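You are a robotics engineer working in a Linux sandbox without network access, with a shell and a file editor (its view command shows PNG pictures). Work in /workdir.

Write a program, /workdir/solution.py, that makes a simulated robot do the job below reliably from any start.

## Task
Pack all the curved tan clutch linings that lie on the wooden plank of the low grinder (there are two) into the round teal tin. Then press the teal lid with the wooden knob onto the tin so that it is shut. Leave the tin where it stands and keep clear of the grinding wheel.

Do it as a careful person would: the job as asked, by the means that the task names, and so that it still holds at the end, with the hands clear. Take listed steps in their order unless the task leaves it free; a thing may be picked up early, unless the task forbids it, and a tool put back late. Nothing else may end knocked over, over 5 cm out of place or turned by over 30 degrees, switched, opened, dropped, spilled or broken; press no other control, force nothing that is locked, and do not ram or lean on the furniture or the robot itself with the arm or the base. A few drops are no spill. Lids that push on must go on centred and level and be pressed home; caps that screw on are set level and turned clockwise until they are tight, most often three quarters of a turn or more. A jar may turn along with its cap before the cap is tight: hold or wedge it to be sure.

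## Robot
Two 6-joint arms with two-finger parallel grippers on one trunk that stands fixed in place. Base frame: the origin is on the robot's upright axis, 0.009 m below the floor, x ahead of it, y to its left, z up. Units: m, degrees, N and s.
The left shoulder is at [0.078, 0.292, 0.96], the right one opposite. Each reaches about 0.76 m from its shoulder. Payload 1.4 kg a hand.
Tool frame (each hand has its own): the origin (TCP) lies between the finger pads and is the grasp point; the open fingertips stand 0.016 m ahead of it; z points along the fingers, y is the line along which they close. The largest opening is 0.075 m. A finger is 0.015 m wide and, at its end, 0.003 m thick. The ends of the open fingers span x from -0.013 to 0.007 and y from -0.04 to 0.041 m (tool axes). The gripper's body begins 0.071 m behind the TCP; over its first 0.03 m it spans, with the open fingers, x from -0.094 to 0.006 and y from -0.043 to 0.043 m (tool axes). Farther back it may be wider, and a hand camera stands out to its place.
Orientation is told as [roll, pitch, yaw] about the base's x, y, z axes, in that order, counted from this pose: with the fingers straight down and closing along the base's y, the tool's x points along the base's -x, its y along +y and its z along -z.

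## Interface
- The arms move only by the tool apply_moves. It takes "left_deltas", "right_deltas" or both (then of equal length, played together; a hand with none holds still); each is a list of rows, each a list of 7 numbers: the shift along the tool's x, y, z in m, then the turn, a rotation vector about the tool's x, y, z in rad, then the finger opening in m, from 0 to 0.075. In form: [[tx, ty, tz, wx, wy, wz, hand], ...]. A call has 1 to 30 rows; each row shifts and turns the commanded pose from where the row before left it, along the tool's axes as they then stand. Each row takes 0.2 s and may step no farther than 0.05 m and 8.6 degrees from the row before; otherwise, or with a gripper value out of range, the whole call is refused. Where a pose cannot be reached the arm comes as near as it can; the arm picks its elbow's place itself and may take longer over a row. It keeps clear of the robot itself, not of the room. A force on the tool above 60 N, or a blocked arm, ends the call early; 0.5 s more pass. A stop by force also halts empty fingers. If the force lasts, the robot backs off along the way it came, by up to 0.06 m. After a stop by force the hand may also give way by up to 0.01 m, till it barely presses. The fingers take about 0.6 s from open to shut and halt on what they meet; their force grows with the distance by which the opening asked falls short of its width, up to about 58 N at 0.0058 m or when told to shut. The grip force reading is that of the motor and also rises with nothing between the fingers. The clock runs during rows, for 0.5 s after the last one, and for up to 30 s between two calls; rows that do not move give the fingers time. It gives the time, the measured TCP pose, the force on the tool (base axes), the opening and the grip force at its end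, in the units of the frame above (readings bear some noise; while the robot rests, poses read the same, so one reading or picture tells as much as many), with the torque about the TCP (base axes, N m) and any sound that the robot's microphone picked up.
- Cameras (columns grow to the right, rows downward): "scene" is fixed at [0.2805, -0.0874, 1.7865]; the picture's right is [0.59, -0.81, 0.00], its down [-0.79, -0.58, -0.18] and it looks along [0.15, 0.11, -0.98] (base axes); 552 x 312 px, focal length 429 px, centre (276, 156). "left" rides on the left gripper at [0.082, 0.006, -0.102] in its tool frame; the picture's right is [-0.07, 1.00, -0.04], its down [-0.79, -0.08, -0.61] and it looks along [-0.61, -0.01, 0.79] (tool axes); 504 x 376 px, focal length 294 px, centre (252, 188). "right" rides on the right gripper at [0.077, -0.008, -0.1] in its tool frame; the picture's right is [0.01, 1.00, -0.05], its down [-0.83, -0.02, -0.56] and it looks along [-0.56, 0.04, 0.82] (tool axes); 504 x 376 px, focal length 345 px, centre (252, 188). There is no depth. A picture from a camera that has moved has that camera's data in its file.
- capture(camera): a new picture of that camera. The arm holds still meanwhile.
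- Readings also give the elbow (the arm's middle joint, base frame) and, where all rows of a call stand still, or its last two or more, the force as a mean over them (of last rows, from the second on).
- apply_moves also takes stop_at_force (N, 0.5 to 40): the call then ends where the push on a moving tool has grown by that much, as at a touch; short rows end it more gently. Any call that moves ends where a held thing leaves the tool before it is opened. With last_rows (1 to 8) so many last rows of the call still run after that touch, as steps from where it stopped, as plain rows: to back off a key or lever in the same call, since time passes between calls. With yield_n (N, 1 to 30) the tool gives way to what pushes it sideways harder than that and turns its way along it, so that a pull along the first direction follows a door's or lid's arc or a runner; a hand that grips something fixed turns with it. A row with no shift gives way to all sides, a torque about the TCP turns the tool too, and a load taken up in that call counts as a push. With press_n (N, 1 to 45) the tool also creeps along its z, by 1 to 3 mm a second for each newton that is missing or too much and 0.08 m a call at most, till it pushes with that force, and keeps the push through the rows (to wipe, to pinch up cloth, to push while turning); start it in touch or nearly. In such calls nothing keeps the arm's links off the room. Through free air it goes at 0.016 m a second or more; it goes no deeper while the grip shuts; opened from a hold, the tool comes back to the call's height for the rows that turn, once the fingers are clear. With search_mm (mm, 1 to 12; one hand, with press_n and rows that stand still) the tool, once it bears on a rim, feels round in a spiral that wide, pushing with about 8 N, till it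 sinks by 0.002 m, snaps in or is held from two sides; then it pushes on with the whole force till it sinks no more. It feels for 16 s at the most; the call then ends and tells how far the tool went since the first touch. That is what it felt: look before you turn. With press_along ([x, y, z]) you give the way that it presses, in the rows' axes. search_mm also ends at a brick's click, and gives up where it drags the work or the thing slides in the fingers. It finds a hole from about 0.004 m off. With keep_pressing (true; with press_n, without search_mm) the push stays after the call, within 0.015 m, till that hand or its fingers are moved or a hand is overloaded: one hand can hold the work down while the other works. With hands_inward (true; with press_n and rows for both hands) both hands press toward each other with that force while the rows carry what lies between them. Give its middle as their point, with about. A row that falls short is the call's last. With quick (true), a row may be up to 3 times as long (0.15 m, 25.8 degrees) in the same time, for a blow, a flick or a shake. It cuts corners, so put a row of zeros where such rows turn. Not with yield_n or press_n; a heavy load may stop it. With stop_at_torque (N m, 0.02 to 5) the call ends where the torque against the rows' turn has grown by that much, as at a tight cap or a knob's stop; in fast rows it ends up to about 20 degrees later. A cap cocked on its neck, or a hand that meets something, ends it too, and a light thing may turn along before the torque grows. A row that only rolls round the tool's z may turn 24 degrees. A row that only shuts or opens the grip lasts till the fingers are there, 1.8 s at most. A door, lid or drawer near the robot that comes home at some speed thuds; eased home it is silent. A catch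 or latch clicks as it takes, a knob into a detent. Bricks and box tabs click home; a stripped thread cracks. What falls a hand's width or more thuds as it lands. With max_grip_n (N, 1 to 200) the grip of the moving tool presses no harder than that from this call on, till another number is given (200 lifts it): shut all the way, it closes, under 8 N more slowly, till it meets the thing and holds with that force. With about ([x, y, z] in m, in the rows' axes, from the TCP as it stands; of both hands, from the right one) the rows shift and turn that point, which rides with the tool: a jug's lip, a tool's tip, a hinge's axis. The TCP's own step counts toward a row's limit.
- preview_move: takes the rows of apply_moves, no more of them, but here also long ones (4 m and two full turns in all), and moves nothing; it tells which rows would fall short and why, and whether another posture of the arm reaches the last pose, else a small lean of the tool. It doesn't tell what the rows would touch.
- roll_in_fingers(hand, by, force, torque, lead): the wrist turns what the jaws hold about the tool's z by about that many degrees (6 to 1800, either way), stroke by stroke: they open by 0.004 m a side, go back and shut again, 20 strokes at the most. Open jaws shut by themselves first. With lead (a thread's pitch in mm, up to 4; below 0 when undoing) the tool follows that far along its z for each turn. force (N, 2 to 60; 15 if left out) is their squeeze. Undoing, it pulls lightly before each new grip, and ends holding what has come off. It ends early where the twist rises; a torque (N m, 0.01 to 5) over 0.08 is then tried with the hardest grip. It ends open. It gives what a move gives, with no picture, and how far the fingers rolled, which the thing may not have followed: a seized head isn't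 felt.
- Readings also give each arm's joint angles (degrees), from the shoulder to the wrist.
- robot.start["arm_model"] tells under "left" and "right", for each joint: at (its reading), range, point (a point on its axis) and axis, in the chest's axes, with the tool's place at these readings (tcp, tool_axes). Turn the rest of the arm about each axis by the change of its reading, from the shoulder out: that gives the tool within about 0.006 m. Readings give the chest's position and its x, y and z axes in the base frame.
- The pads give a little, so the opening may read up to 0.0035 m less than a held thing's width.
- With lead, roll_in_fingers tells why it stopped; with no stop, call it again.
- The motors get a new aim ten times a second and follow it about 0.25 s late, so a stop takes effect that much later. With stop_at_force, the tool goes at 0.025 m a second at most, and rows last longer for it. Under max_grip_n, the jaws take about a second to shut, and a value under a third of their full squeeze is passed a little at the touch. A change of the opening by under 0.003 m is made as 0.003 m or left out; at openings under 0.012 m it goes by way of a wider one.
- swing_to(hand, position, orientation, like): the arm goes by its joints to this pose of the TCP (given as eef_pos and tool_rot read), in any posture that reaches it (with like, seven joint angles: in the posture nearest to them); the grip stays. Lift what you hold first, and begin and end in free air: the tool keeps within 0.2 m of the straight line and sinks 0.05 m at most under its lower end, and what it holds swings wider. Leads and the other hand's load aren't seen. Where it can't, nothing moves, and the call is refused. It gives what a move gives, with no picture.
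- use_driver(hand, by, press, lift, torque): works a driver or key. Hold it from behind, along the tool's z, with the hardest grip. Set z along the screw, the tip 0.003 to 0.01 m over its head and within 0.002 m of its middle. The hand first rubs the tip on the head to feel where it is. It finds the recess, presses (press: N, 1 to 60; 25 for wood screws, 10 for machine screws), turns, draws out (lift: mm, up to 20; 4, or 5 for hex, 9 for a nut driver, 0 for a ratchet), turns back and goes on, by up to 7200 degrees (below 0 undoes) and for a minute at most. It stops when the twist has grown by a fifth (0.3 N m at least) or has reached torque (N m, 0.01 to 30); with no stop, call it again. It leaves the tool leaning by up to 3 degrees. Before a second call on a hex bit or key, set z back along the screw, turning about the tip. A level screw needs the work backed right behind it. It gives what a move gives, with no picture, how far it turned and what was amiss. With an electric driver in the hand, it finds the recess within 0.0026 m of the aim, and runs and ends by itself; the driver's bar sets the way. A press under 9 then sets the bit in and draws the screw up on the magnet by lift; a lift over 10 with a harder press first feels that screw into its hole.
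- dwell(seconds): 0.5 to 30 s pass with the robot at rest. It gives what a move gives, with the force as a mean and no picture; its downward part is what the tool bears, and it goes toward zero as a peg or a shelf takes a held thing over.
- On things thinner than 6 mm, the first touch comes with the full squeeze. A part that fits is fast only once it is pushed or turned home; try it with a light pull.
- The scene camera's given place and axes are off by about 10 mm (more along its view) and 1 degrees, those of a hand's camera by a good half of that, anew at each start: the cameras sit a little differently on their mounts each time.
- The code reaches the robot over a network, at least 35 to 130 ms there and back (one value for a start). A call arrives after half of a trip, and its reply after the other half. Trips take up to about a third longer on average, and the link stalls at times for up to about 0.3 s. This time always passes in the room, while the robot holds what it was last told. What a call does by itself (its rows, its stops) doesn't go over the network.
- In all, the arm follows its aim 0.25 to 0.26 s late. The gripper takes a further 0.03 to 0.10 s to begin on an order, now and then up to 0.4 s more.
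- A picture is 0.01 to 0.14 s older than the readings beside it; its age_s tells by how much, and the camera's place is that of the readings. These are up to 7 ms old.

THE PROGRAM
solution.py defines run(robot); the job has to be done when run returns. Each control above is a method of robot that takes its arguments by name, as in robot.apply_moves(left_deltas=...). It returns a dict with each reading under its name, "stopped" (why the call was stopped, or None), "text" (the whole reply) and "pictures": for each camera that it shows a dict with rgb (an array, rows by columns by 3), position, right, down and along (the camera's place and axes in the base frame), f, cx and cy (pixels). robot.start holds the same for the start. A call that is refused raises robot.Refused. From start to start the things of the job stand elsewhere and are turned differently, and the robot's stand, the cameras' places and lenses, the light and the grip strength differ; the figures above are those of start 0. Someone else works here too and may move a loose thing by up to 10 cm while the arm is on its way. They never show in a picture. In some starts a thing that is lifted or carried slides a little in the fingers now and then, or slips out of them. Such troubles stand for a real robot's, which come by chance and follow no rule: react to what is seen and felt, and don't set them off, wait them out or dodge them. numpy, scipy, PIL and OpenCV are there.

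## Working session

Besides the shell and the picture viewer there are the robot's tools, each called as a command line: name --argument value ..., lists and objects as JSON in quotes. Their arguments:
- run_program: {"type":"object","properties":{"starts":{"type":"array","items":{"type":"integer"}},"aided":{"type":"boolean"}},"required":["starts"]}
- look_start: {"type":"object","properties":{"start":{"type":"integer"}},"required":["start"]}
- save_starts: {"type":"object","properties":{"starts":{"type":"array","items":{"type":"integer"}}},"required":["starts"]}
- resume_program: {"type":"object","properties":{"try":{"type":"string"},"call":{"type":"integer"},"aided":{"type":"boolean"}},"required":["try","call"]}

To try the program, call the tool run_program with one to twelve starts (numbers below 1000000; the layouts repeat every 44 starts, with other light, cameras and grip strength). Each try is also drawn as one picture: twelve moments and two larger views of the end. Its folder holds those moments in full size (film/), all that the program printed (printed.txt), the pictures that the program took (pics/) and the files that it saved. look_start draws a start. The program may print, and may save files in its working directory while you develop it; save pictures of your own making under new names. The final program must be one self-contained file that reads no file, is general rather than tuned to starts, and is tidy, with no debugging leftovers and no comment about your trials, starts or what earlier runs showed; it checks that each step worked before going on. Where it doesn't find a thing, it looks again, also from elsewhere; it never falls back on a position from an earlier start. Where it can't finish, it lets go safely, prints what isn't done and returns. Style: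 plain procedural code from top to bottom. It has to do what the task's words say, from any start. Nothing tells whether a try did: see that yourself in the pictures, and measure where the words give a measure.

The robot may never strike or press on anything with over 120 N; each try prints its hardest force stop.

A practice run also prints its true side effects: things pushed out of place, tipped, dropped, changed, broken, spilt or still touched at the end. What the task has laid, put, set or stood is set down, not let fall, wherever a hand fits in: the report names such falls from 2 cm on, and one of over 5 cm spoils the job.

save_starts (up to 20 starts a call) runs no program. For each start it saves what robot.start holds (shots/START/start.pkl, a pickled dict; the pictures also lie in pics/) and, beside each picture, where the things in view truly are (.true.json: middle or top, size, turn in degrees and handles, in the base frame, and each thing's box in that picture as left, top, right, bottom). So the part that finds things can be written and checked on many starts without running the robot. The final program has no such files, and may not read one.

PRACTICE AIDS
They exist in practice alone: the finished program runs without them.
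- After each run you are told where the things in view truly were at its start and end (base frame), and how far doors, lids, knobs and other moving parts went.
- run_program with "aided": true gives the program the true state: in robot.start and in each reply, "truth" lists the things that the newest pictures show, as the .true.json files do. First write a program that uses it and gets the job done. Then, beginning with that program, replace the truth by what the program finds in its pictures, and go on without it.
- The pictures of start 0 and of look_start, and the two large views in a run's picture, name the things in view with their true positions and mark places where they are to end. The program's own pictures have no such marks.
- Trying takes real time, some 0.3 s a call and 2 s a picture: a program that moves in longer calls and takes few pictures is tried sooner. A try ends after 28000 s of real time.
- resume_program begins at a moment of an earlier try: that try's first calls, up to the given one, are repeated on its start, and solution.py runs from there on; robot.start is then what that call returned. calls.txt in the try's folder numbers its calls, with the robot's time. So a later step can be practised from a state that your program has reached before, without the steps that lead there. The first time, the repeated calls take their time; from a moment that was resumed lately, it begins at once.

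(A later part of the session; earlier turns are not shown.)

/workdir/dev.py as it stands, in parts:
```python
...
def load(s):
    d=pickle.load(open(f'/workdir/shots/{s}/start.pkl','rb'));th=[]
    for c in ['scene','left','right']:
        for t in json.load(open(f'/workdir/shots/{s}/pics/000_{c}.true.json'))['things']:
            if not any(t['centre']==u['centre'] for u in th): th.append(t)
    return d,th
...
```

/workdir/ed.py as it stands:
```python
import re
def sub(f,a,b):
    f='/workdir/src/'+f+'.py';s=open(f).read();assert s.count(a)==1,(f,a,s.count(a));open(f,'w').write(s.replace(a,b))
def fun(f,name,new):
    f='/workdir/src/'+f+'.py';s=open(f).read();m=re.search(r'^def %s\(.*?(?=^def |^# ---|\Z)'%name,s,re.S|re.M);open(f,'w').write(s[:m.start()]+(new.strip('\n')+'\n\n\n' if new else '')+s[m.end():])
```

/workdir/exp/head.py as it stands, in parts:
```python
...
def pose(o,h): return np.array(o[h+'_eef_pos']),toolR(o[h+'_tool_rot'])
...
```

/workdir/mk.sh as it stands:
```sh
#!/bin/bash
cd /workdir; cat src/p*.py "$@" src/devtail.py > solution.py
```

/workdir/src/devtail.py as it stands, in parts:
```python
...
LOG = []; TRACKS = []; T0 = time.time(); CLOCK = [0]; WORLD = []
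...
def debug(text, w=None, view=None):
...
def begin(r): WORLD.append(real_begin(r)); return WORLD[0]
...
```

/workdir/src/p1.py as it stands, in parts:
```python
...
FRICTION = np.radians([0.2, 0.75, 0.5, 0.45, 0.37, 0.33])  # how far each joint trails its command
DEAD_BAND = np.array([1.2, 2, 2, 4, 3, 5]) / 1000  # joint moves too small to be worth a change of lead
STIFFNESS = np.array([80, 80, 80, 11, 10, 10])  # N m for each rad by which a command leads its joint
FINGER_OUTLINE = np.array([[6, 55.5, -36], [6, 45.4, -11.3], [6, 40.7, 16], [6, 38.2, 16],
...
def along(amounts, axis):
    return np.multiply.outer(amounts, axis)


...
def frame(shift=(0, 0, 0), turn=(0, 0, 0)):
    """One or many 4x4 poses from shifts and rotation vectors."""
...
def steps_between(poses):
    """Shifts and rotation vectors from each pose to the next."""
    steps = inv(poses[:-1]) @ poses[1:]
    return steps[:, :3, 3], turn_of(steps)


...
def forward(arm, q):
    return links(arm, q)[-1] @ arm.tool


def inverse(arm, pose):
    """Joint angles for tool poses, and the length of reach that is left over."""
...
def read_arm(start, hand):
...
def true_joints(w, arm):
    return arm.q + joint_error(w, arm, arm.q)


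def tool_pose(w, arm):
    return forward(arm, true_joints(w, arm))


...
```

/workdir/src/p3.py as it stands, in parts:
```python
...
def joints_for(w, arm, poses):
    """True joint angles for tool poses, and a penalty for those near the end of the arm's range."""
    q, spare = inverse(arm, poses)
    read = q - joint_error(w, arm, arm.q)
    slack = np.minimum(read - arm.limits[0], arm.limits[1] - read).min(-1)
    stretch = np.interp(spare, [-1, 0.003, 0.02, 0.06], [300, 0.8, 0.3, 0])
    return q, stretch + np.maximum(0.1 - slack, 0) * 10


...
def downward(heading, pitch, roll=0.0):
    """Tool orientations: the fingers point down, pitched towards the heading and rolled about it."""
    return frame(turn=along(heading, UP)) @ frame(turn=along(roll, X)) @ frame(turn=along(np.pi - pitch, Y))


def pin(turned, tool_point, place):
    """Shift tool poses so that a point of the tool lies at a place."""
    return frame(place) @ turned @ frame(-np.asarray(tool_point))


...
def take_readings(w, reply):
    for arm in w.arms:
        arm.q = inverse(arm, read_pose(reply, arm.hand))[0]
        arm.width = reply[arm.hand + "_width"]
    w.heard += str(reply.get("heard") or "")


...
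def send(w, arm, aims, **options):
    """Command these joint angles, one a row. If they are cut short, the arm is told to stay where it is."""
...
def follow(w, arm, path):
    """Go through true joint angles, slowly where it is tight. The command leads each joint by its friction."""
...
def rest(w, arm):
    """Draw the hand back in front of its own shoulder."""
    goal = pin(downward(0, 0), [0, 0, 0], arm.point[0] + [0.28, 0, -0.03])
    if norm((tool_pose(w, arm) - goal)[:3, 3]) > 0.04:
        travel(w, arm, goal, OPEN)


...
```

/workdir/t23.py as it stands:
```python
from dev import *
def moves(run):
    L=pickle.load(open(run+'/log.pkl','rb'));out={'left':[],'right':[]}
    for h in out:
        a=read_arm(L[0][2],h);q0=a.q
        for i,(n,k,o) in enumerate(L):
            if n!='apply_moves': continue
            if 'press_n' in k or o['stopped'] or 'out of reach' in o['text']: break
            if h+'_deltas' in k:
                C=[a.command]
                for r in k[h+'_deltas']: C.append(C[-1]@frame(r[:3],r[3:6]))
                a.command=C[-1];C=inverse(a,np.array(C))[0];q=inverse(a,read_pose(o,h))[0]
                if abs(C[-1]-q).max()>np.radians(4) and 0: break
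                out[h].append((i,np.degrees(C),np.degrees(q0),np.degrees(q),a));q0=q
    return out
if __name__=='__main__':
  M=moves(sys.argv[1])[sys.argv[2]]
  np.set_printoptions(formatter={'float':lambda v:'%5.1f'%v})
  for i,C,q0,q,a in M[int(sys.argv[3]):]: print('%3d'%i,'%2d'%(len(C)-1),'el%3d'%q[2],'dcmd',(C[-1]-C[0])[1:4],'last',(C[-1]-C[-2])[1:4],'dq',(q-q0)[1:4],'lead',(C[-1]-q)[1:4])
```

View /workdir/view/a.jpg

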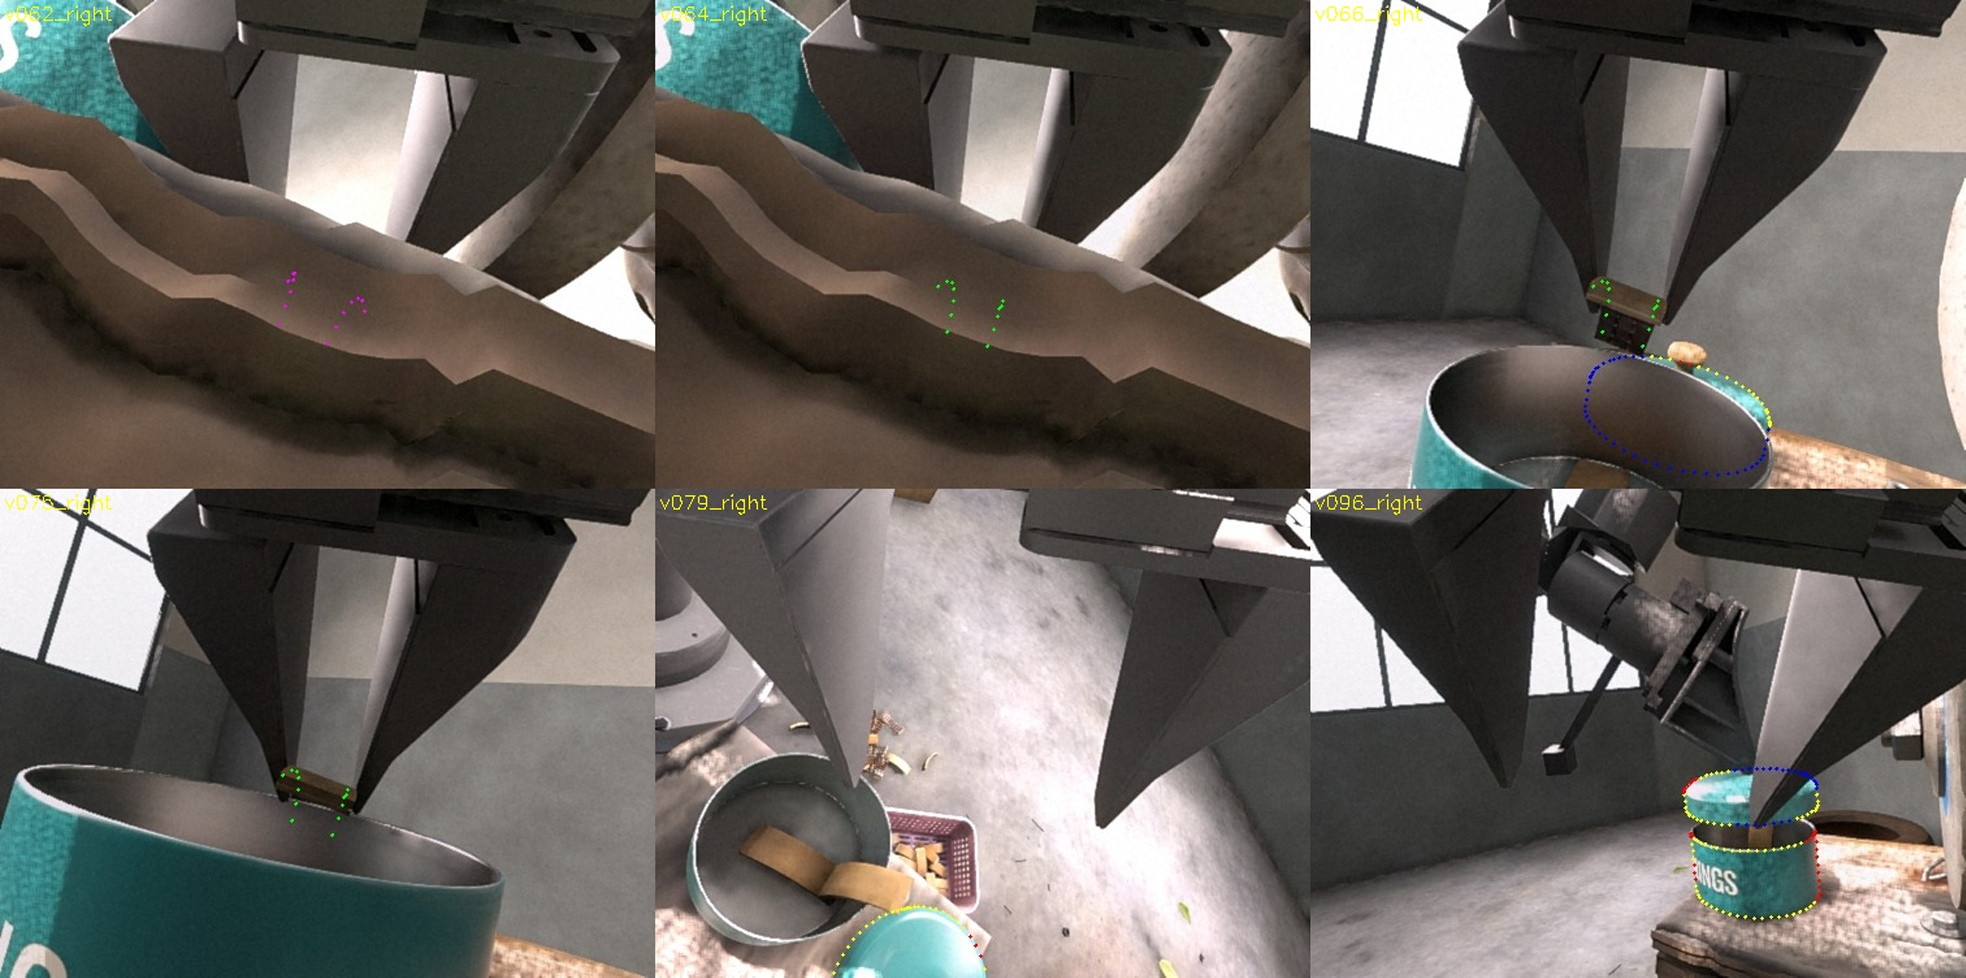

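```bash
cd /workdir; tail -n 22 exp/e4.py exp/e5.py exp/e6.py | cut -c1-200; sed -i 's/a=read_arm(L\[0\]\[2\],h);q0=a.q/a=read_arm(L[0][2],h);q0=a.q;a.command=forward(a,a.q)/' t23.py; python3 t23.py runs/017_start7 left 8 | head -32
```

```text
==> exp/e4.py <==
    hold, quality = plan_hold(w, arm)
    debug(f"hold {hold} {quality}")
    rim = place_of(w, "tin") + polar(0.055, np.arange(8)[:, None] * np.pi / 4, [0, 0.08]).reshape(-1, 3)
    travel(w, watcher, viewpoint(w, watcher, rim, 0.7, 0.3, ("tin", "lid"))); look(w, watcher)
    travel(w, watcher, viewpoint(w, watcher, rim, 0.25, 0.28, ("tin", "lid"))); look(w, watcher)
    take_lid(w, arm, hold)
    def rep(tag):
        o = [o for n, k, o in LOG if 'left_wrist_force' in o][-1]
        debug(f"{tag} {lid_state(w)} F={o['left_wrist_force']} T={o['left_ft_torque']} lead={np.degrees(inverse(arm, arm.command)[0] - arm.q).round(2)} w={arm.width} {[l for l in o['text'].splitlines(
    glide(w, arm, lid_goal(w, arm, 0.012), 0.003)
    for h in (0.005, 0.002):
        look(w, arm); rep('own'); look(w, watcher); rep('watch')
        glide(w, arm, lid_goal(w, arm, h), 0.0007)
    look(w, watcher); rep('watch')
    goal = lid_goal(w, arm, 0)
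    for h in (-0.002, -0.006, -0.01):
        follow(w, arm, [inverse(arm, frame(h * UP) @ goal)[0]]); loosen(w, "lid", 0.001, 0.001, 0.02); loosen(w, "tin", 0.001); rep(f'down {h}'); look(w, watcher); rep('watch')
    for n in (10, 25, 45):
        o = send(w, arm, [arm.command] * 10, press_n=n, press_along=(tool_pose(w, arm)[:3, :3].T @ -UP).tolist()); debug(o['text'])
        loosen(w, "lid", 0.002, 0.002, 0.04); loosen(w, "tin", 0.002); rep(f'press {n}'); look(w, watcher); rep('watch')
    let_go_of_lid(w, arm); rep('open')
    glide(w, arm, frame(0.04 * UP) @ tool_pose(w, arm), 0.01); look(w, watcher); rep('end')

==> exp/e5.py <==
def run(robot):
    w = begin(robot)
    arm, other = w.arms
    rest(w, other)
    q = np.radians([37, 50, 87, -10, 94, 7])
    follow(w, arm, [q])
    base = inverse(arm, arm.command)[0]
    for j in range(5):
        for s in [1, 2, 3, 4, 5, 6, 5, 4, 3, 2, 1, 0, -1, -2, -3, -4, -3, -2, -1, 0]:
            send(w, arm, [forward(arm, base + np.radians(0.3 * s) * np.eye(6)[j])] * 4)
    for qq in ([37, 76, 81, -27, 95, 7], [37, 90, 81, -27, 95, 7], [37, 100, 90, -20, 95, 7], [45, 90, 90, -20, 95, 7], [55, 90, 90, -20, 95, 7], [55, 70, 110, -20, 95, 7], [65, 70, 110, -20, 95, 7], 
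        poses = forward(arm, np.linspace(base, np.radians(qq), 21))
        steps = inv(poses[:-1]) @ poses[1:]
        rows = np.column_stack([steps[:, :3, 3], turn_of(steps), np.full(len(steps), arm.grip)])
        o = robot.preview_move(left_deltas=rows.tolist()); debug(f"{qq} {poses[-1][:3, 3]} {o['text'][:300]}")

==> exp/e6.py <==
def run(robot):
    w = resumed(robot); arm, watcher = w.arms
    follow(w, watcher, [true_joints(w, watcher) + np.radians([-30, -20, -10, 10, 0, 0])])
    base = inverse(arm, arm.command)[0]
    for f in (0, 4, 8, 12, 16, 20, 25, 30, 38, 20, 10, 0):
        J = slopes(lambda q: forward(arm, q)[..., :3, 3], arm.q)
        goal = base + J.T @ (-f * UP) / [80, 80, 80, 14, 10, 10]
        o = send(w, arm, list(forward(arm, np.linspace(inverse(arm, arm.command)[0], goal, 6)[[1, 2, 3, 4, 5, 5, 5, 5]])))
        F = np.array(o.get('left_mean force', o['left_wrist_force'])); lead = goal - arm.q
        debug(f"{f} pos {o['left_eef_pos']} rot {o['left_tool_rot']} F {F} T {o['left_ft_torque']} lead {np.degrees(lead).round(1)} tau {(-J.T @ F).round(2)} {o.get('heard')} {[l for l in o['text'].sp
        if 'out of reach' in o['text']: break
    o = robot.swing_to(hand='left', position=o['left_eef_pos'], orientation=o['left_tool_rot'], like=o['left_joint angles']); debug(o['text'][:300])
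 63 17 el 95 dcmd [-20.2  38.7 -18.6] last [  2.9  -1.6  -0.6] dq [-22.0  39.0 -18.5] lead [  0.5  -0.2  -0.8]
 67  2 el 93 dcmd [  2.6  -1.9  -0.2] last [  1.3  -0.8  -0.2] dq [  2.6  -1.4  -0.3] lead [  0.5  -0.7  -0.7]
 68  1 el 93 dcmd [ -1.4  -0.1  -0.1] last [ -1.4  -0.1  -0.1] dq [ -0.1  -0.2   0.0] lead [ -0.8  -0.5  -0.8]
 71  4 el 92 dcmd [  2.7  -0.9  -0.2] last [  0.3  -0.2  -0.1] dq [  1.1  -1.1  -0.5] lead [  0.9  -0.3  -0.5]
 74  4 el 93 dcmd [  0.2   1.5  -1.4] last [  0.1   0.2  -0.3] dq [  0.1   0.6  -1.6] lead [  1.0   0.5  -0.3]
 77  4 el 94 dcmd [  0.3   0.8  -1.7] last [  0.1   0.2  -0.4] dq [  0.3   0.9  -2.5] lead [  1.0   0.4   0.5]
 80  4 el 94 dcmd [  0.5   1.0  -2.5] last [  0.2   0.3  -0.4] dq [  0.2   0.8  -2.1] lead [  1.3   0.7   0.1]
 83  4 el 95 dcmd [  0.5   0.8  -2.1] last [  0.2   0.2  -0.5] dq [  0.3   0.8  -2.4] lead [  1.5   0.7   0.4]
 86  4 el 94 dcmd [ -4.6  -2.8   8.7] last [ -0.6  -0.5   2.2] dq [ -2.0  -1.5   8.5] lead [ -1.2  -0.6   0.7]
 87  1 el 94 dcmd [ -0.1  -0.0   0.1] last [ -0.1  -0.0   0.1] dq [ -0.2  -0.0   0.4] lead [ -1.1  -0.6   0.4]
 88  1 el 94 dcmd [ -0.1  -0.1  -0.1] last [ -0.1  -0.1  -0.1] dq [ -0.2  -0.1   0.8] lead [ -1.0  -0.7  -0.4]
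 89  1 el 93 dcmd [ -0.0  -0.0  -0.4] last [ -0.0  -0.0  -0.4] dq [  0.0  -0.2  -0.0] lead [ -1.0  -0.5  -0.8]
 92  1 el 93 dcmd [  2.5  -0.3  -0.2] last [  2.5  -0.3  -0.2] dq [  0.7  -0.5  -0.4] lead [  0.9  -0.3  -0.6]
 93  1 el 93 dcmd [ -2.1   1.1  -0.1] last [ -2.1   1.1  -0.1] dq [  0.1   0.1  -0.4] lead [ -1.3   0.8  -0.3]
 94  1 el 93 dcmd [ -0.1   0.1   0.0] last [ -0.1   0.1   0.0] dq [ -0.1  -0.0   0.2] lead [ -1.3   0.9  -0.5]
 95  1 el 93 dcmd [ -0.1   0.1  -0.2] last [ -0.1   0.1  -0.2] dq [ -0.0   0.2  -0.3] lead [ -1.3   0.7  -0.3]
 98  4 el 92 dcmd [  3.6  -2.0  -0.2] last [  0.3  -0.2  -0.0] dq [  1.1  -1.1  -0.7] lead [  1.1  -0.1   0.1]
101  4 el 93 dcmd [  0.2   2.0  -1.7] last [  0.1   0.3  -0.4] dq [  0.1   1.1  -2.3] lead [  1.2   0.8   0.6]
104  4 el 94 dcmd [  0.4   0.9  -2.1] last [  0.1   0.2  -0.4] dq [  0.1   1.2  -2.4] lead [  1.5   0.6   0.9]
107  4 el 95 dcmd [  0.5   0.8  -2.2] last [  0.2   0.2  -0.4] dq [  0.2   0.8  -2.2] lead [  1.7   0.6   1.0]
110  4 el 96 dcmd [  0.5   0.7  -2.1] last [  0.2   0.1  -0.4] dq [  0.3   0.9  -2.3] lead [  2.0   0.4   1.2]
113  5 el 94 dcmd [ -5.4  -2.8   8.0] last [ -0.5  -0.6   2.2] dq [ -2.3  -1.7   9.2] lead [ -1.2  -0.6   0.0]
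114  1 el 94 dcmd [  0.0  -0.1   0.2] last [  0.0  -0.1   0.2] dq [ -0.0  -0.1   0.3] lead [ -1.1  -0.6  -0.1]
115  1 el 94 dcmd [  0.1  -0.1  -0.2] last [  0.1  -0.1  -0.2] dq [ -0.0  -0.0  -0.0] lead [ -0.9  -0.6  -0.2]
116  1 el 94 dcmd [  0.1  -0.0  -0.2] last [  0.1  -0.0  -0.2] dq [  0.0  -0.1   0.1] lead [ -0.9  -0.6  -0.5]
119  1 el 94 dcmd [  2.9  -0.1  -0.7] last [  2.9  -0.1  -0.7] dq [  1.1  -0.5  -1.3] lead [  0.9  -0.2   0.1]
120  1 el 94 dcmd [ -2.8   1.1   0.0] last [ -2.8   1.1   0.0] dq [ -0.6   0.6   0.2] lead [ -1.2   0.3  -0.2]
121  1 el 94 dcmd [ -0.1  -1.0  -0.2] last [ -0.1  -1.0  -0.2] dq [  0.1  -0.3   0.3] lead [ -1.4  -0.4  -0.6]
122  1 el 94 dcmd [  0.0   0.0   0.2] last [  0.0   0.0   0.2] dq [ -0.1   0.1   0.1] lead [ -1.3  -0.5  -0.6]
125  4 el 93 dcmd [  3.7  -1.1   0.2] last [  0.3  -0.3   0.0] dq [  1.7  -1.0  -0.5] lead [  0.7  -0.6   0.1]
128  8 el 93 dcmd [  1.9   1.0   4.5] last [  0.2   0.1   0.6] dq [  0.5  -0.3   0.6] lead [  2.1   0.8   4.0]
129  8 el 93 dcmd [  1.9   1.0   4.5] last [  0.2   0.1   0.6] dq [  0.4  -0.0  -0.1] lead [  3.6   1.9   8.6]
```

```bash
cd /workdir; cat > exp/e7.py <<'E'
def run(robot):
    w = begin(robot)
    arm, other = w.arms
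    rest(w, other)
    q = inverse(arm, pin(downward(0, 0.9), [0, 0, 0], arm.point[0] + [0.6, 0.05, -0.25]))[0]
    d = np.radians([0.5, 1.0, -1.0, 0.6, 0.5, 0.5])
    for mode in ("rows", "swing", "rows8"):
        follow(w, arm, [q - 4 * d, q])
        debug(mode)
        for s in range(12):
            aim = arm.aim + d
            if mode == "swing":
                P = forward(arm, aim); arm.aim = aim
                take_readings(w, robot.swing_to(hand="left", position=P[:3, 3].tolist(), orientation=Rotation.from_matrix(P[:3, :3] @ np.diag([-1, 1, -1])).as_euler("xyz", degrees=True).tolist(), like=LOG[-1][2]["left_joint angles"]))
            else:
                send(w, arm, np.linspace(arm.aim, aim, 2 if mode == "rows" else 9)[1:])
            debug(f"{np.degrees(arm.aim - arm.q).round(2)} {((forward(arm, arm.aim) - forward(arm, arm.q))[:3, 3] * 1000).round(1)}")
E
./mk.sh exp/e7.py
```

```text
(no output)
```

run_program --starts '[21]' --aided true

```text
start 21: the program ran to its end; ended at 68 s after 41 calls; force stops 0; side effects: none; picture: runs/018_start21/film.png
truly, at the start (base frame, m): clutch lining middle [0.58, -0.097, 0.549], turned -154.0 degrees; packing tin middle [0.536, -0.017, 0.567], turned -90.0 degrees; clutch lining middle [0.475, -0.065, 0.549], turned -70.0 degrees; low grinder wheel middle [0.693, -0.292, 0.667], turned to -0.0 degrees (shut 0.0, open 360.0); low grinder switch middle [0.65, -0.333, 0.58], turned to -12.0 degrees (shut -12.0, open 12.0)
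truly, at the end (base frame, m): clutch lining middle [0.58, -0.097, 0.549], turned -154.0 degrees; packing tin middle [0.536, -0.017, 0.567], turned -90.0 degrees; clutch lining middle [0.475, -0.065, 0.549], turned -70.0 degrees; lid middle [0.645, 0.024, 0.564], turned -90.0 degrees; low grinder wheel middle [0.693, -0.292, 0.667], turned to -0.0 degrees (shut 0.0, open 360.0); low grinder switch middle [0.65, -0.333, 0.58], turned to -12.0 degrees (shut -12.0, open 12.0)
truly, parts that move: low grinder wheel turns from 0 (shut) to 360 (open) degrees: -0 at the start, -0 to -0 on the way, -0 at the end; low grinder switch turns from -12 (shut) to 12 (open) degrees: -12 at the start, -12 to -12 on the way, -12 at the end
```

```bash
cd /workdir; cat runs/018_start21/dbg.txt; grep STOPPED runs/017_start21/dbg.txt | cut -c1-400; python3 -c "
from dev import *
a=read_arm(load(21)[0],'right');print(np.degrees(a.limits))
L=pickle.load(open('runs/017_start21/log.pkl','rb'));print(L[42][2]['right_joint angles'],L[62][2]['right_joint angles'],L[189][2]['left_joint angles'])"
```

```text
[0 t=0] route 1 1 enough 2.0 got 2.9 ends 5.8 2.9
[3 t=14] rows
[4 t=15] [ 0.25  0.83 -0.63  0.37  0.31  0.22] [-1.3 -2.  -5.8]
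[5 t=16] [ 0.04  0.89 -1.02  0.93  0.07  0.23] [-1.1 -0.5 -5.8]
[6 t=16] [ 0.03  0.88 -0.67  0.31  0.01  0.25] [-1.4 -0.6 -6. ]
[7 t=17] [ 0.16  1.08 -1.27  0.83  0.19  0.07] [-0.3 -1.2 -6. ]
[8 t=18] [ 0.08  1.17 -1.52  1.21  0.07  0.13] [-0.5 -0.8 -6.4]
[9 t=19] [ 0.12  1.01 -0.96  0.62  0.11  0.06] [-1.5 -1.  -6.4]
[10 t=19] [ 0.14  0.99 -1.25  0.83 -0.01  0.17] [-0.3 -1.6 -5.2]
[11 t=20] [ 0.17  1.05 -1.06  0.69  0.01  0.21] [-1.5 -2.  -6.4]
[12 t=21] [ 0.13  0.89 -0.91  0.5   0.25  0.26] [-1.  -0.8 -5.2]
[13 t=22] [ 0.14  0.9  -0.96  0.74  0.29  0.19] [-1.7 -0.7 -5.6]
[14 t=23] [ 0.29  1.2  -1.26  0.94  0.32  0.3 ] [-2.2 -2.3 -7.4]
[15 t=23] [ 0.35  0.96 -1.08  0.78  0.37  0.39] [-1.5 -2.8 -5.6]
[16 t=28] swing
[17 t=29] [ 0.17  0.77 -0.82  0.77  0.27  0.04] [-1.1 -1.1 -5.2]
[18 t=29] [ 0.09  0.83 -0.64  0.66  0.08  0.26] [-2.3 -1.1 -6.5]
[19 t=30] [ 0.06  0.76 -0.42  0.23  0.    0.27] [-2.1 -0.9 -5.9]
[20 t=31] [ 0.22  1.   -0.99  0.88  0.38  0.17] [-1.8 -1.5 -6.8]
[21 t=32] [ 0.14  0.82 -0.8   0.88  0.26  0.24] [-2.3 -1.  -6.1]
[22 t=32] [ 0.13  0.91 -0.62  0.43  0.24  0.21] [-2.5 -0.9 -6.8]
[23 t=33] [ 0.17  0.91 -0.82  0.74  0.23  0.34] [-2.3 -1.5 -6.5]
[24 t=34] [ 0.16  0.77 -0.64  0.8   0.11  0.35] [-3.  -1.7 -6.2]
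[25 t=35] [ 0.17  0.89 -0.91  0.75  0.19  0.43] [-1.9 -1.6 -5.8]
[26 t=36] [ 0.06  0.85 -0.73  0.8   0.01  0.36] [-3.1 -0.9 -6.5]
[27 t=36] [ 0.19  0.91 -0.46  0.17  0.26  0.36] [-3.2 -1.5 -7. ]
[28 t=37] [ 0.12  0.77 -0.57  0.4   0.15  0.29] [-2.5 -1.  -5.6]
[29 t=42] rows8
[30 t=44] [ 0.3   0.69 -0.35  0.52  0.54  0.4 ] [-2.8 -2.1 -6.4]
[31 t=46] [ 0.21  0.9  -0.66  0.44  0.38  0.2 ] [-1.9 -1.4 -6.6]
[32 t=48] [ 0.18  1.11 -0.83  0.13  0.17  0.34] [-1.  -1.7 -7. ]
[33 t=50] [ 0.23  1.08 -0.49 -0.06  0.36  0.43] [-2.5 -1.8 -8.1]
[34 t=52] [ 0.35  1.05 -0.67  0.06  0.58  0.37] [-1.6 -2.3 -7. ]
[35 t=55] [ 0.32  1.21 -0.55 -0.1   0.28  0.25] [-2.9 -2.8 -8.9]
[36 t=57] [ 0.47  1.23 -0.98  0.23  0.29  0.59] [-1.3 -4.5 -7.5]
[37 t=59] [ 0.32  1.38 -0.93  0.13  0.4   0.44] [-2.4 -2.6 -9.1]
[38 t=61] [ 0.36  1.07 -0.86  0.08  0.43  0.48] [-0.9 -2.9 -6.2]
[39 t=63] [ 0.3   1.28 -1.22  0.73  0.52  0.37] [-2.2 -1.9 -7.9]
[40 t=66] [ 0.19  1.16 -1.18  0.59  0.21  0.42] [-1.3 -1.7 -6.6]
[41 t=68] [ 0.38  1.23 -1.17  0.6   0.42  0.39] [-2.  -2.9 -7.4]
[41 t=68] end real 59 s
[42 t=106] STOPPED None ['right hand out of reach, approached as far as the arm can: row 17 (row 17: joint 4 at its end (1 is at the shoulder); short by 0.005 m and 2.0 degrees)']
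[48 t=125] STOPPED None ['right hand out of reach, approached as far as the arm can: row 22 (row 22: joint 4 at its end (1 is at the shoulder); short by 0.011 m and 4.0 degrees)']
[189 t=282] STOPPED None ["left hand out of reach, approached as far as the arm can: row 1 (row 1: the arm can't take that pose from this posture; short by 0.0 m and 4.0 degrees)"]
[[-148.  -88.    2.  -88.    2. -118.]
 [ 173.  118.  175.   88.  178.  118.]]Traceback (most recent call last):
  File "<string>", line 4, in <module>
    L=pickle.load(open('runs/017_start21/log.pkl','rb'));print(L[42][2]['right_joint angles'],L[62][2]['right_joint angles'],L[189][2]['left_joint angles'])
                                                                                              ~~~~~~~~^^^^^^^^^^^^^^^^^^^^^^
KeyError: 'right_joint angles'
```

```bash
cd /workdir; cat > e_.py <<'E'
from ed import *
fun('p3','glide','''
def glide(w, arm, goal, within=0.0015):
    """Go straight to a near pose. Each try ends with the same run-up, so friction errs alike and can be made up for."""
    extra = 0
    for _ in range(4):
        here = tool_pose(w, arm)
        (shift,), (turn,) = steps_between(np.array([here, goal]))
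        size = max(norm(shift), 0.1 * norm(turn))
        debug(f"  glide {(goal - here)[:3, 3].round(4) * 1000} {np.degrees(norm(turn)):.1f}")  # DEV
        if size < within:
            break
        shares = np.linspace(0, 1, 2 + int(size / 0.008))[1:]
        path = inverse(arm, here @ frame(along(shares, shift), along(shares, turn)))[0]
        if not follow(w, arm, np.array([*(path - RUN_UP), path[-1] - RUN_UP, path[-1], path[-1]]) + extra):
            return False
        extra += 0.7 * (path[-1] - true_joints(w, arm)).clip(-0.012, 0.012)
    return True
''')
sub('p1',"STIFFNESS =","RUN_UP = np.radians([0, 0.5, -1.1, 0.9, 0, 0])  # a joint move that hardly shifts the fingertips\nSTIFFNESS =")
sub('p3',"    return q, stretch + np.maximum(0.1 - slack, 0) * 10","    return q, stretch + np.interp(slack, [-10, 0.03, 0.15], [500, 0.7, 0])")
E
python3 e_.py
cat > exp/e7.py <<'E'
def run(robot):
    global RUN_UP
    w = begin(robot)
    arm, other = w.arms
    rest(w, other)
    R = RUN_UP
    for pitch, out in ((0.9, 0.6), (0.45, 0.5)):
      P = pin(downward(0, pitch), [0, 0, 0], arm.point[0] + [out, 0.1, -0.3])
      for k in (1, 0):
        RUN_UP = R * k; rng = np.random.default_rng(1); arm.lead = np.array([-FRICTION, FRICTION])
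        follow(w, arm, [inverse(arm, P)[0]])
        debug(f"MODE {k} {np.degrees(arm.q)}")
        for s in range(7):
            G = frame(rng.normal(size=3) * 0.008) @ P
            debug("GO"); glide(w, arm, G, 0.0001); debug(f"  glide {(G - tool_pose(w, arm))[:3, 3].round(4) * 1000} 0")
E
./mk.sh exp/e7.py
```

```text
(no output)
```

run_program --starts '[21,7]' --aided true

```text
start 21: the program ran to its end; ended at 182 s after 118 calls; force stops 0; side effects: none; picture: runs/019_start21/film.png
truly, at the start (base frame, m): clutch lining middle [0.58, -0.097, 0.549], turned -154.0 degrees; packing tin middle [0.536, -0.017, 0.567], turned -90.0 degrees; clutch lining middle [0.475, -0.065, 0.549], turned -70.0 degrees; low grinder wheel middle [0.693, -0.292, 0.667], turned to -0.0 degrees (shut 0.0, open 360.0); low grinder switch middle [0.65, -0.333, 0.58], turned to -12.0 degrees (shut -12.0, open 12.0)
truly, at the end (base frame, m): clutch lining middle [0.58, -0.097, 0.549], turned -154.0 degrees; packing tin middle [0.536, -0.017, 0.567], turned -90.0 degrees; clutch lining middle [0.475, -0.065, 0.549], turned -70.0 degrees; lid middle [0.645, 0.024, 0.564], turned -90.0 degrees; low grinder wheel middle [0.693, -0.292, 0.667], turned to -0.0 degrees (shut 0.0, open 360.0); low grinder switch middle [0.65, -0.333, 0.58], turned to -12.0 degrees (shut -12.0, open 12.0)
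truly, parts that move: low grinder wheel turns from 0 (shut) to 360 (open) degrees: -0 at the start, -0 to -0 on the way, -0 at the end; low grinder switch turns from -12 (shut) to 12 (open) degrees: -12 at the start, -12 to -12 on the way, -12 at the end

start 7: the program ran to its end; ended at 187 s after 119 calls; force stops 0; side effects: none; picture: runs/019_start7/film.png
truly, at the start (base frame, m): clutch lining middle [0.504, -0.12, 0.555], turned -151.0 degrees; packing tin middle [0.526, -0.03, 0.573], turned -94.0 degrees; clutch lining middle [0.449, -0.061, 0.555], turned -85.0 degrees; low grinder wheel middle [0.662, -0.317, 0.673], turned to -0.0 degrees (shut 0.0, open 360.0); low grinder switch middle [0.615, -0.354, 0.585], turned to -12.0 degrees (shut -12.0, open 12.0); lid middle [0.639, 0.002, 0.57], turned -94.0 degrees
truly, at the end (base frame, m): clutch lining middle [0.504, -0.12, 0.555], turned -151.0 degrees; packing tin middle [0.526, -0.03, 0.573], turned -94.0 degrees; clutch lining middle [0.449, -0.061, 0.555], turned -85.0 degrees; low grinder wheel middle [0.662, -0.317, 0.673], turned to -0.0 degrees (shut 0.0, open 360.0); lid middle [0.639, 0.002, 0.57], turned -94.0 degrees; low grinder switch middle [0.615, -0.354, 0.585], turned to -12.0 degrees (shut -12.0, open 12.0); fan rotor middle [0.146, -0.481, 0.533], turned to 0.0 degrees (shut 0.0, open 360.0)
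truly, parts that move: low grinder wheel turns from 0 (shut) to 360 (open) degrees: -0 at the start, -0 to -0 on the way, -0 at the end; low grinder switch turns from -12 (shut) to 12 (open) degrees: -12 at the start, -12 to -12 on the way, -12 at the end; fan rotor turns from 0 (shut) to 360 (open) degrees: 0 at the start, 0 to 0 on the way, 0 at the end
```

```bash
cd /workdir; cat > t28.py <<'E'
import sys,re,numpy as np
for f in sys.argv[1:]:
  for m in open(f).read().split('MODE')[1:]:
    E=np.array([[np.linalg.norm(np.array(v.split(),float)) for v in re.findall(r'glide \[(.*?)\]',g)] for g in m.split('GO')[1:]])
    print(m.split('\n')[0],np.sqrt((E**2).mean(0)).round(1),E.max(0).round(1))
E
python3 t28.py runs/019*/dbg.txt; python3 -c "
import pickle
L=pickle.load(open('runs/017_start21/log.pkl','rb'));print(L[42][2].keys(),L[42][2]['text'][:600],L[43][0],L[43][2].keys())"
```

```text
 1 [-11.5135  83.0642  68.8152 -22.8096  80.9676  -7.1047] [10.   3.4  3.4  4.3  2.2] [12.8  7.3  6.8  9.6  3. ]
 0 [-11.3377  82.7214  69.4803 -23.0889  81.4357  -7.064 ] [9.8 2.9 3.3 5.8 6. ] [15.8  4.1  5.7 11.3  8.7]
 1 [-12.1709  73.2438  77.832    4.2125  84.8768 -10.7737] [11.2  2.5  2.7  2.5  2.5] [14.6  4.8  5.6  3.5  4.4]
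 0 [-12.119   72.6913  77.6824   4.2449  84.6399 -10.9376] [11.6  2.3  1.4  4.4  5.2] [17.9  5.3  2.4  6.9  7.4]
 1 [-11.2159  82.8141  68.8492 -22.7999  81.0042  -7.2601] [11.   2.7  3.1  3.5  2.7] [14.4  3.7  4.8  7.4  3.7]
 0 [-11.3939  82.7111  69.9327 -23.8925  81.0797  -6.8577] [10.8  4.3  4.1  4.1  4.4] [16.7  9.2  7.8  8.9  9.4]
 1 [-11.9778  73.0135  77.7658   4.1837  84.9835 -11.021 ] [11.3  1.2  3.1  3.1  2.6] [12.9  1.8  4.7  6.4  5.4]
 0 [-11.9992  72.919   77.0029   5.0566  84.905  -10.7709] [10.1  2.7  2.9  2.4  3.7] [13.2  5.1  4.6  4.4  5.8]
dict_keys(['stopped', 'text', 't', 'left_eef_pos', 'left_tool_rot', 'left_wrist_force', 'left_ft_torque', 'left_width', 'left_finger_force', 'left_joint angles', 'left_elbow', 'right_eef_pos', 'right_tool_rot', 'right_wrist_force', 'right_ft_torque', 'right_width', 'right_finger_force', 'right_joint angles', 'right_elbow', 'right hand out of reach, approached as far as the arm can', "right joints allow a turn about the tool's z of", 'chest position', 'chest axes', 'truth', 'pictures']) t: 105.8
left_eef_pos: [0.3465, 0.2998, 0.8912]
left_tool_rot: [1.4, -1.9, 0.1]
left_wrist_force: [3.5, -0.2, -0.7]
left_ft_torque: [-0.06, -0.04, -0.03]
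left_width: 0.0749
left_finger_force: 0.0
left_joint angles: [0.7, 14.2, 0.0, 108.8, 55.2, 91.5, 0.9]
left_elbow: [0.1452, 0.299, 1.216]
right_eef_pos: [0.5032, -0.097, 0.6459]
right_tool_rot: [-22.4, -71.2, 40.8]
right_wrist_force: [1.5, 2.1, -0.9]
right_ft_torque: [0.03, 0.09, -0.04]
right_width: 0.032
right_finger_force: 0.0
right_joint angles: [28.6, 78.7, 0.0, 116.2, -87.2, 100.8, -4.0]
right_elbow: [0.3049, -0.1659, 1.0121]
right hand o swing_to dict_keys(['stopped', 'text', 't', 'left_eef_pos', 'left_tool_rot', 'left_wrist_force', 'left_ft_torque', 'left_width', 'left_finger_force', 'left_joint angles', 'left_elbow', 'right_eef_pos', 'right_tool_rot', 'right_wrist_force', 'right_ft_torque', 'right_width', 'right_finger_force', 'right_joint angles', 'right_elbow', 'chest position', 'chest axes', 'truth', 'pictures'])
```

```bash
cd /workdir; python3 t23.py runs/019_start21 left 1 | head -18; grep glide runs/019_start21/dbg.txt | head -20
```

```text
  3 30 el 68 dcmd [ 29.3 -12.4 -42.1] last [  1.0  -0.4  -1.4] dq [ 29.6 -13.2 -41.3] lead [  0.7  -0.2  -0.8]
  4  4 el 67 dcmd [  0.2  -1.3   2.2] last [ -0.0   0.0  -0.0] dq [ -0.0  -1.0   0.6] lead [  0.9  -0.5   0.8]
  5  4 el 67 dcmd [  0.2  -0.1   0.3] last [ -0.0   0.0  -0.0] dq [  0.2  -0.6   0.7] lead [  0.9  -0.0   0.4]
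  6  4 el 68 dcmd [ -0.0   0.5  -0.3] last [  0.0  -0.0   0.0] dq [ -0.0   1.6  -0.5] lead [  0.9  -1.1   0.6]
  7  5 el 68 dcmd [ -0.0  -0.7   0.1] last [  0.0  -0.0   0.0] dq [ -0.2  -0.6  -0.3] lead [  1.1  -1.1   1.0]
  8  5 el 73 dcmd [ -2.4   5.8  -3.2] last [  0.0  -0.0   0.0] dq [ -2.3   5.1  -2.5] lead [  1.0  -0.4   0.3]
  9  4 el 73 dcmd [  0.1   0.3  -0.4] last [ -0.0   0.0  -0.0] dq [  0.3   0.3  -0.4] lead [  0.8  -0.5   0.3]
 10  4 el 73 dcmd [ -0.2   0.0  -0.1] last [  0.0   0.0  -0.0] dq [ -0.2   0.2  -0.3] lead [  0.7  -0.6   0.5]
 11  4 el 73 dcmd [ -0.1  -0.2   0.2] last [  0.0   0.0  -0.0] dq [ -0.2   0.3   0.2] lead [  0.8  -1.1   0.5]
 12  5 el 70 dcmd [  1.2  -2.6   1.4] last [  0.0  -0.0   0.0] dq [  1.0  -3.0   1.5] lead [  1.0  -0.6   0.4]
 13  4 el 71 dcmd [  0.1   0.1  -0.1] last [ -0.0   0.0  -0.0] dq [  0.1   0.1  -0.2] lead [  1.0  -0.7   0.5]
 14  4 el 71 dcmd [  0.1  -0.0   0.1] last [  0.0   0.0   0.0] dq [ -0.0   0.1   0.0] lead [  1.2  -0.8   0.6]
 15  4 el 71 dcmd [  0.1  -0.1   0.1] last [  0.0  -0.0   0.0] dq [  0.2   0.2  -0.2] lead [  1.1  -1.1   0.9]
 16  5 el 69 dcmd [  0.5  -2.3   1.5] last [  0.0   0.0   0.0] dq [  0.7  -2.2   1.4] lead [  1.0  -1.2   1.1]
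 17  4 el 68 dcmd [ -0.1  -0.4   0.4] last [  0.0   0.0   0.0] dq [ -0.1  -1.0   0.9] lead [  1.0  -0.6   0.5]
 18  4 el 68 dcmd [  0.0   0.5  -0.4] last [  0.0   0.0  -0.0] dq [  0.0   0.6  -0.4] lead [  1.0  -0.7   0.5]
 19  4 el 69 dcmd [  0.0   0.0  -0.2] last [  0.0  -0.0   0.0] dq [  0.1   0.3  -0.5] lead [  0.9  -1.0   0.8]
 20  5 el 71 dcmd [  0.1   2.2  -2.3] last [  0.0  -0.0   0.0] dq [  0.2   2.1  -2.3] lead [  0.9  -0.9   0.8]
[3 t=15]   glide [2.4 5.4 2.2] 0.2
[4 t=16]   glide [-1.  -2.  -2.3] 0.5
[5 t=18]   glide [-1.7 -0.6 -1.4] 0.3
[6 t=19]   glide [6.1 4.3 6. ] 1.0
[7 t=20]   glide [ 0.4 -0.6 -0.7] 0
[7 t=20]   glide [-12.8   0.1   0.3] 0.4
[8 t=22]   glide [-0.9  0.1 -1. ] 0.2
[9 t=23]   glide [ 1.8 -0.7  2.5] 0.4
[10 t=25]   glide [0.4 2.1 0.9] 0.1
[11 t=26]   glide [ 2.4 -0.2  1.2] 0
[11 t=26]   glide [ 8.5 -2.8  0.5] 0.3
[12 t=28]   glide [-1.1 -0.4 -1.7] 0.3
[13 t=29]   glide [-0.9  0.2 -1. ] 0.5
[14 t=31]   glide [-0.2 -0.2 -0.8] 0.4
[15 t=32]   glide [ 2.  -0.4  2. ] 0
[15 t=32]   glide [ 8.7 -4.8  3.5] 0.4
[16 t=34]   glide [ 1.7 -0.   1.9] 0.2
[17 t=35]   glide [-2.3 -0.3 -2.4] 0.2
[18 t=37]   glide [0.4 0.2 0.3] 0.2
[19 t=38]   glide [1.8 0.6 2.2] 0
```

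```bash
cd /workdir; sed -i 's/extra += 0.7 \*/extra += EX */' src/p3.py
cat > exp/e7.py <<'E'
def run(robot):
    global RUN_UP, EX
    w = begin(robot)
    arm, other = w.arms
    rest(w, other)
    R = RUN_UP
    for pitch, out in ((0.9, 0.58),):
      P = pin(downward(0, pitch), [0, 0, 0], arm.point[0] + [out, 0.1, -0.3])
      for k, EX in ((0, 0), (1, 0), (2, 0), (2, 0.4)):
        RUN_UP = R * k; rng = np.random.default_rng(1); arm.lead = np.array([-FRICTION, FRICTION])
        follow(w, arm, [inverse(arm, P)[0]])
        debug(f"MODE {k} {EX}")
        for s in range(10):
            G = frame(rng.normal(size=3) * 0.008) @ P
            debug("GO"); glide(w, arm, G, 0.0001); debug(f"  glide {(G - tool_pose(w, arm))[:3, 3].round(4) * 1000} 0")
E
./mk.sh exp/e7.py
```

```text
(no output)
```

run_program --starts '[21,7]' --aided true

```text
start 21: the program ran to its end; ended at 251 s after 166 calls; force stops 0; side effects: none; picture: runs/020_start21/film.png
truly, at the start (base frame, m): clutch lining middle [0.58, -0.097, 0.549], turned -154.0 degrees; packing tin middle [0.536, -0.017, 0.567], turned -90.0 degrees; clutch lining middle [0.475, -0.065, 0.549], turned -70.0 degrees; low grinder wheel middle [0.693, -0.292, 0.667], turned to -0.0 degrees (shut 0.0, open 360.0); low grinder switch middle [0.65, -0.333, 0.58], turned to -12.0 degrees (shut -12.0, open 12.0)
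truly, at the end (base frame, m): clutch lining middle [0.58, -0.097, 0.549], turned -154.0 degrees; packing tin middle [0.536, -0.017, 0.567], turned -90.0 degrees; clutch lining middle [0.475, -0.065, 0.549], turned -70.0 degrees; lid middle [0.645, 0.024, 0.564], turned -90.0 degrees; low grinder wheel middle [0.693, -0.292, 0.667], turned to -0.0 degrees (shut 0.0, open 360.0); low grinder switch middle [0.65, -0.333, 0.58], turned to -12.0 degrees (shut -12.0, open 12.0)
truly, parts that move: low grinder wheel turns from 0 (shut) to 360 (open) degrees: -0 at the start, -0 to -0 on the way, -0 at the end; low grinder switch turns from -12 (shut) to 12 (open) degrees: -12 at the start, -12 to -12 on the way, -12 at the end

start 7: the program ran to its end; ended at 258 s after 166 calls; force stops 0; side effects: none; picture: runs/020_start7/film.png
truly, at the start (base frame, m): clutch lining middle [0.504, -0.12, 0.555], turned -151.0 degrees; packing tin middle [0.526, -0.03, 0.573], turned -94.0 degrees; clutch lining middle [0.449, -0.061, 0.555], turned -85.0 degrees; low grinder wheel middle [0.662, -0.317, 0.673], turned to -0.0 degrees (shut 0.0, open 360.0); low grinder switch middle [0.615, -0.354, 0.585], turned to -12.0 degrees (shut -12.0, open 12.0); lid middle [0.639, 0.002, 0.57], turned -94.0 degrees
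truly, at the end (base frame, m): clutch lining middle [0.504, -0.12, 0.555], turned -151.0 degrees; packing tin middle [0.526, -0.03, 0.573], turned -94.0 degrees; clutch lining middle [0.449, -0.061, 0.555], turned -85.0 degrees; low grinder wheel middle [0.662, -0.317, 0.673], turned to -0.0 degrees (shut 0.0, open 360.0); lid middle [0.639, 0.002, 0.57], turned -94.0 degrees; low grinder switch middle [0.615, -0.354, 0.585], turned to -12.0 degrees (shut -12.0, open 12.0); fan rotor middle [0.146, -0.481, 0.533], turned to 0.0 degrees (shut 0.0, open 360.0)
truly, parts that move: low grinder wheel turns from 0 (shut) to 360 (open) degrees: -0 at the start, -0 to -0 on the way, -0 at the end; low grinder switch turns from -12 (shut) to 12 (open) degrees: -12 at the start, -12 to -12 on the way, -12 at the end; fan rotor turns from 0 (shut) to 360 (open) degrees: 0 at the start, 0 to 0 on the way, 0 at the end
```

```bash
cd /workdir; python3 t28.py runs/020*/dbg.txt
```

```text
 0 0 [15.9  3.2  1.7  2.3  1.9] [33.5  6.6  2.8  5.3  3.7]
 1 0 [16.8  2.5  2.3  2.2  1.7] [32.5  5.2  4.   3.7  3.1]
 2 0 [16.8  2.6  2.4  2.5  1.7] [33.8  4.6  4.1  5.   2.7]
 2 0.4 [15.8  2.8  2.5  2.1  2.9] [29.9  4.9  3.8  2.8  5.5]
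 0 0 [16.3  3.5  2.1  1.9  1.6] [33.4  6.4  4.3  3.4  3.1]
 1 0 [16.4  2.   2.3  2.1  2.9] [34.5  3.2  4.6  3.8  5.1]
 2 0 [17.1  3.1  2.3  2.2  2.2] [31.9  5.8  3.4  3.6  3.2]
 2 0.4 [17.5  2.9  2.4  2.7  2.4] [34.6  5.   3.6  5.1  4. ]
```

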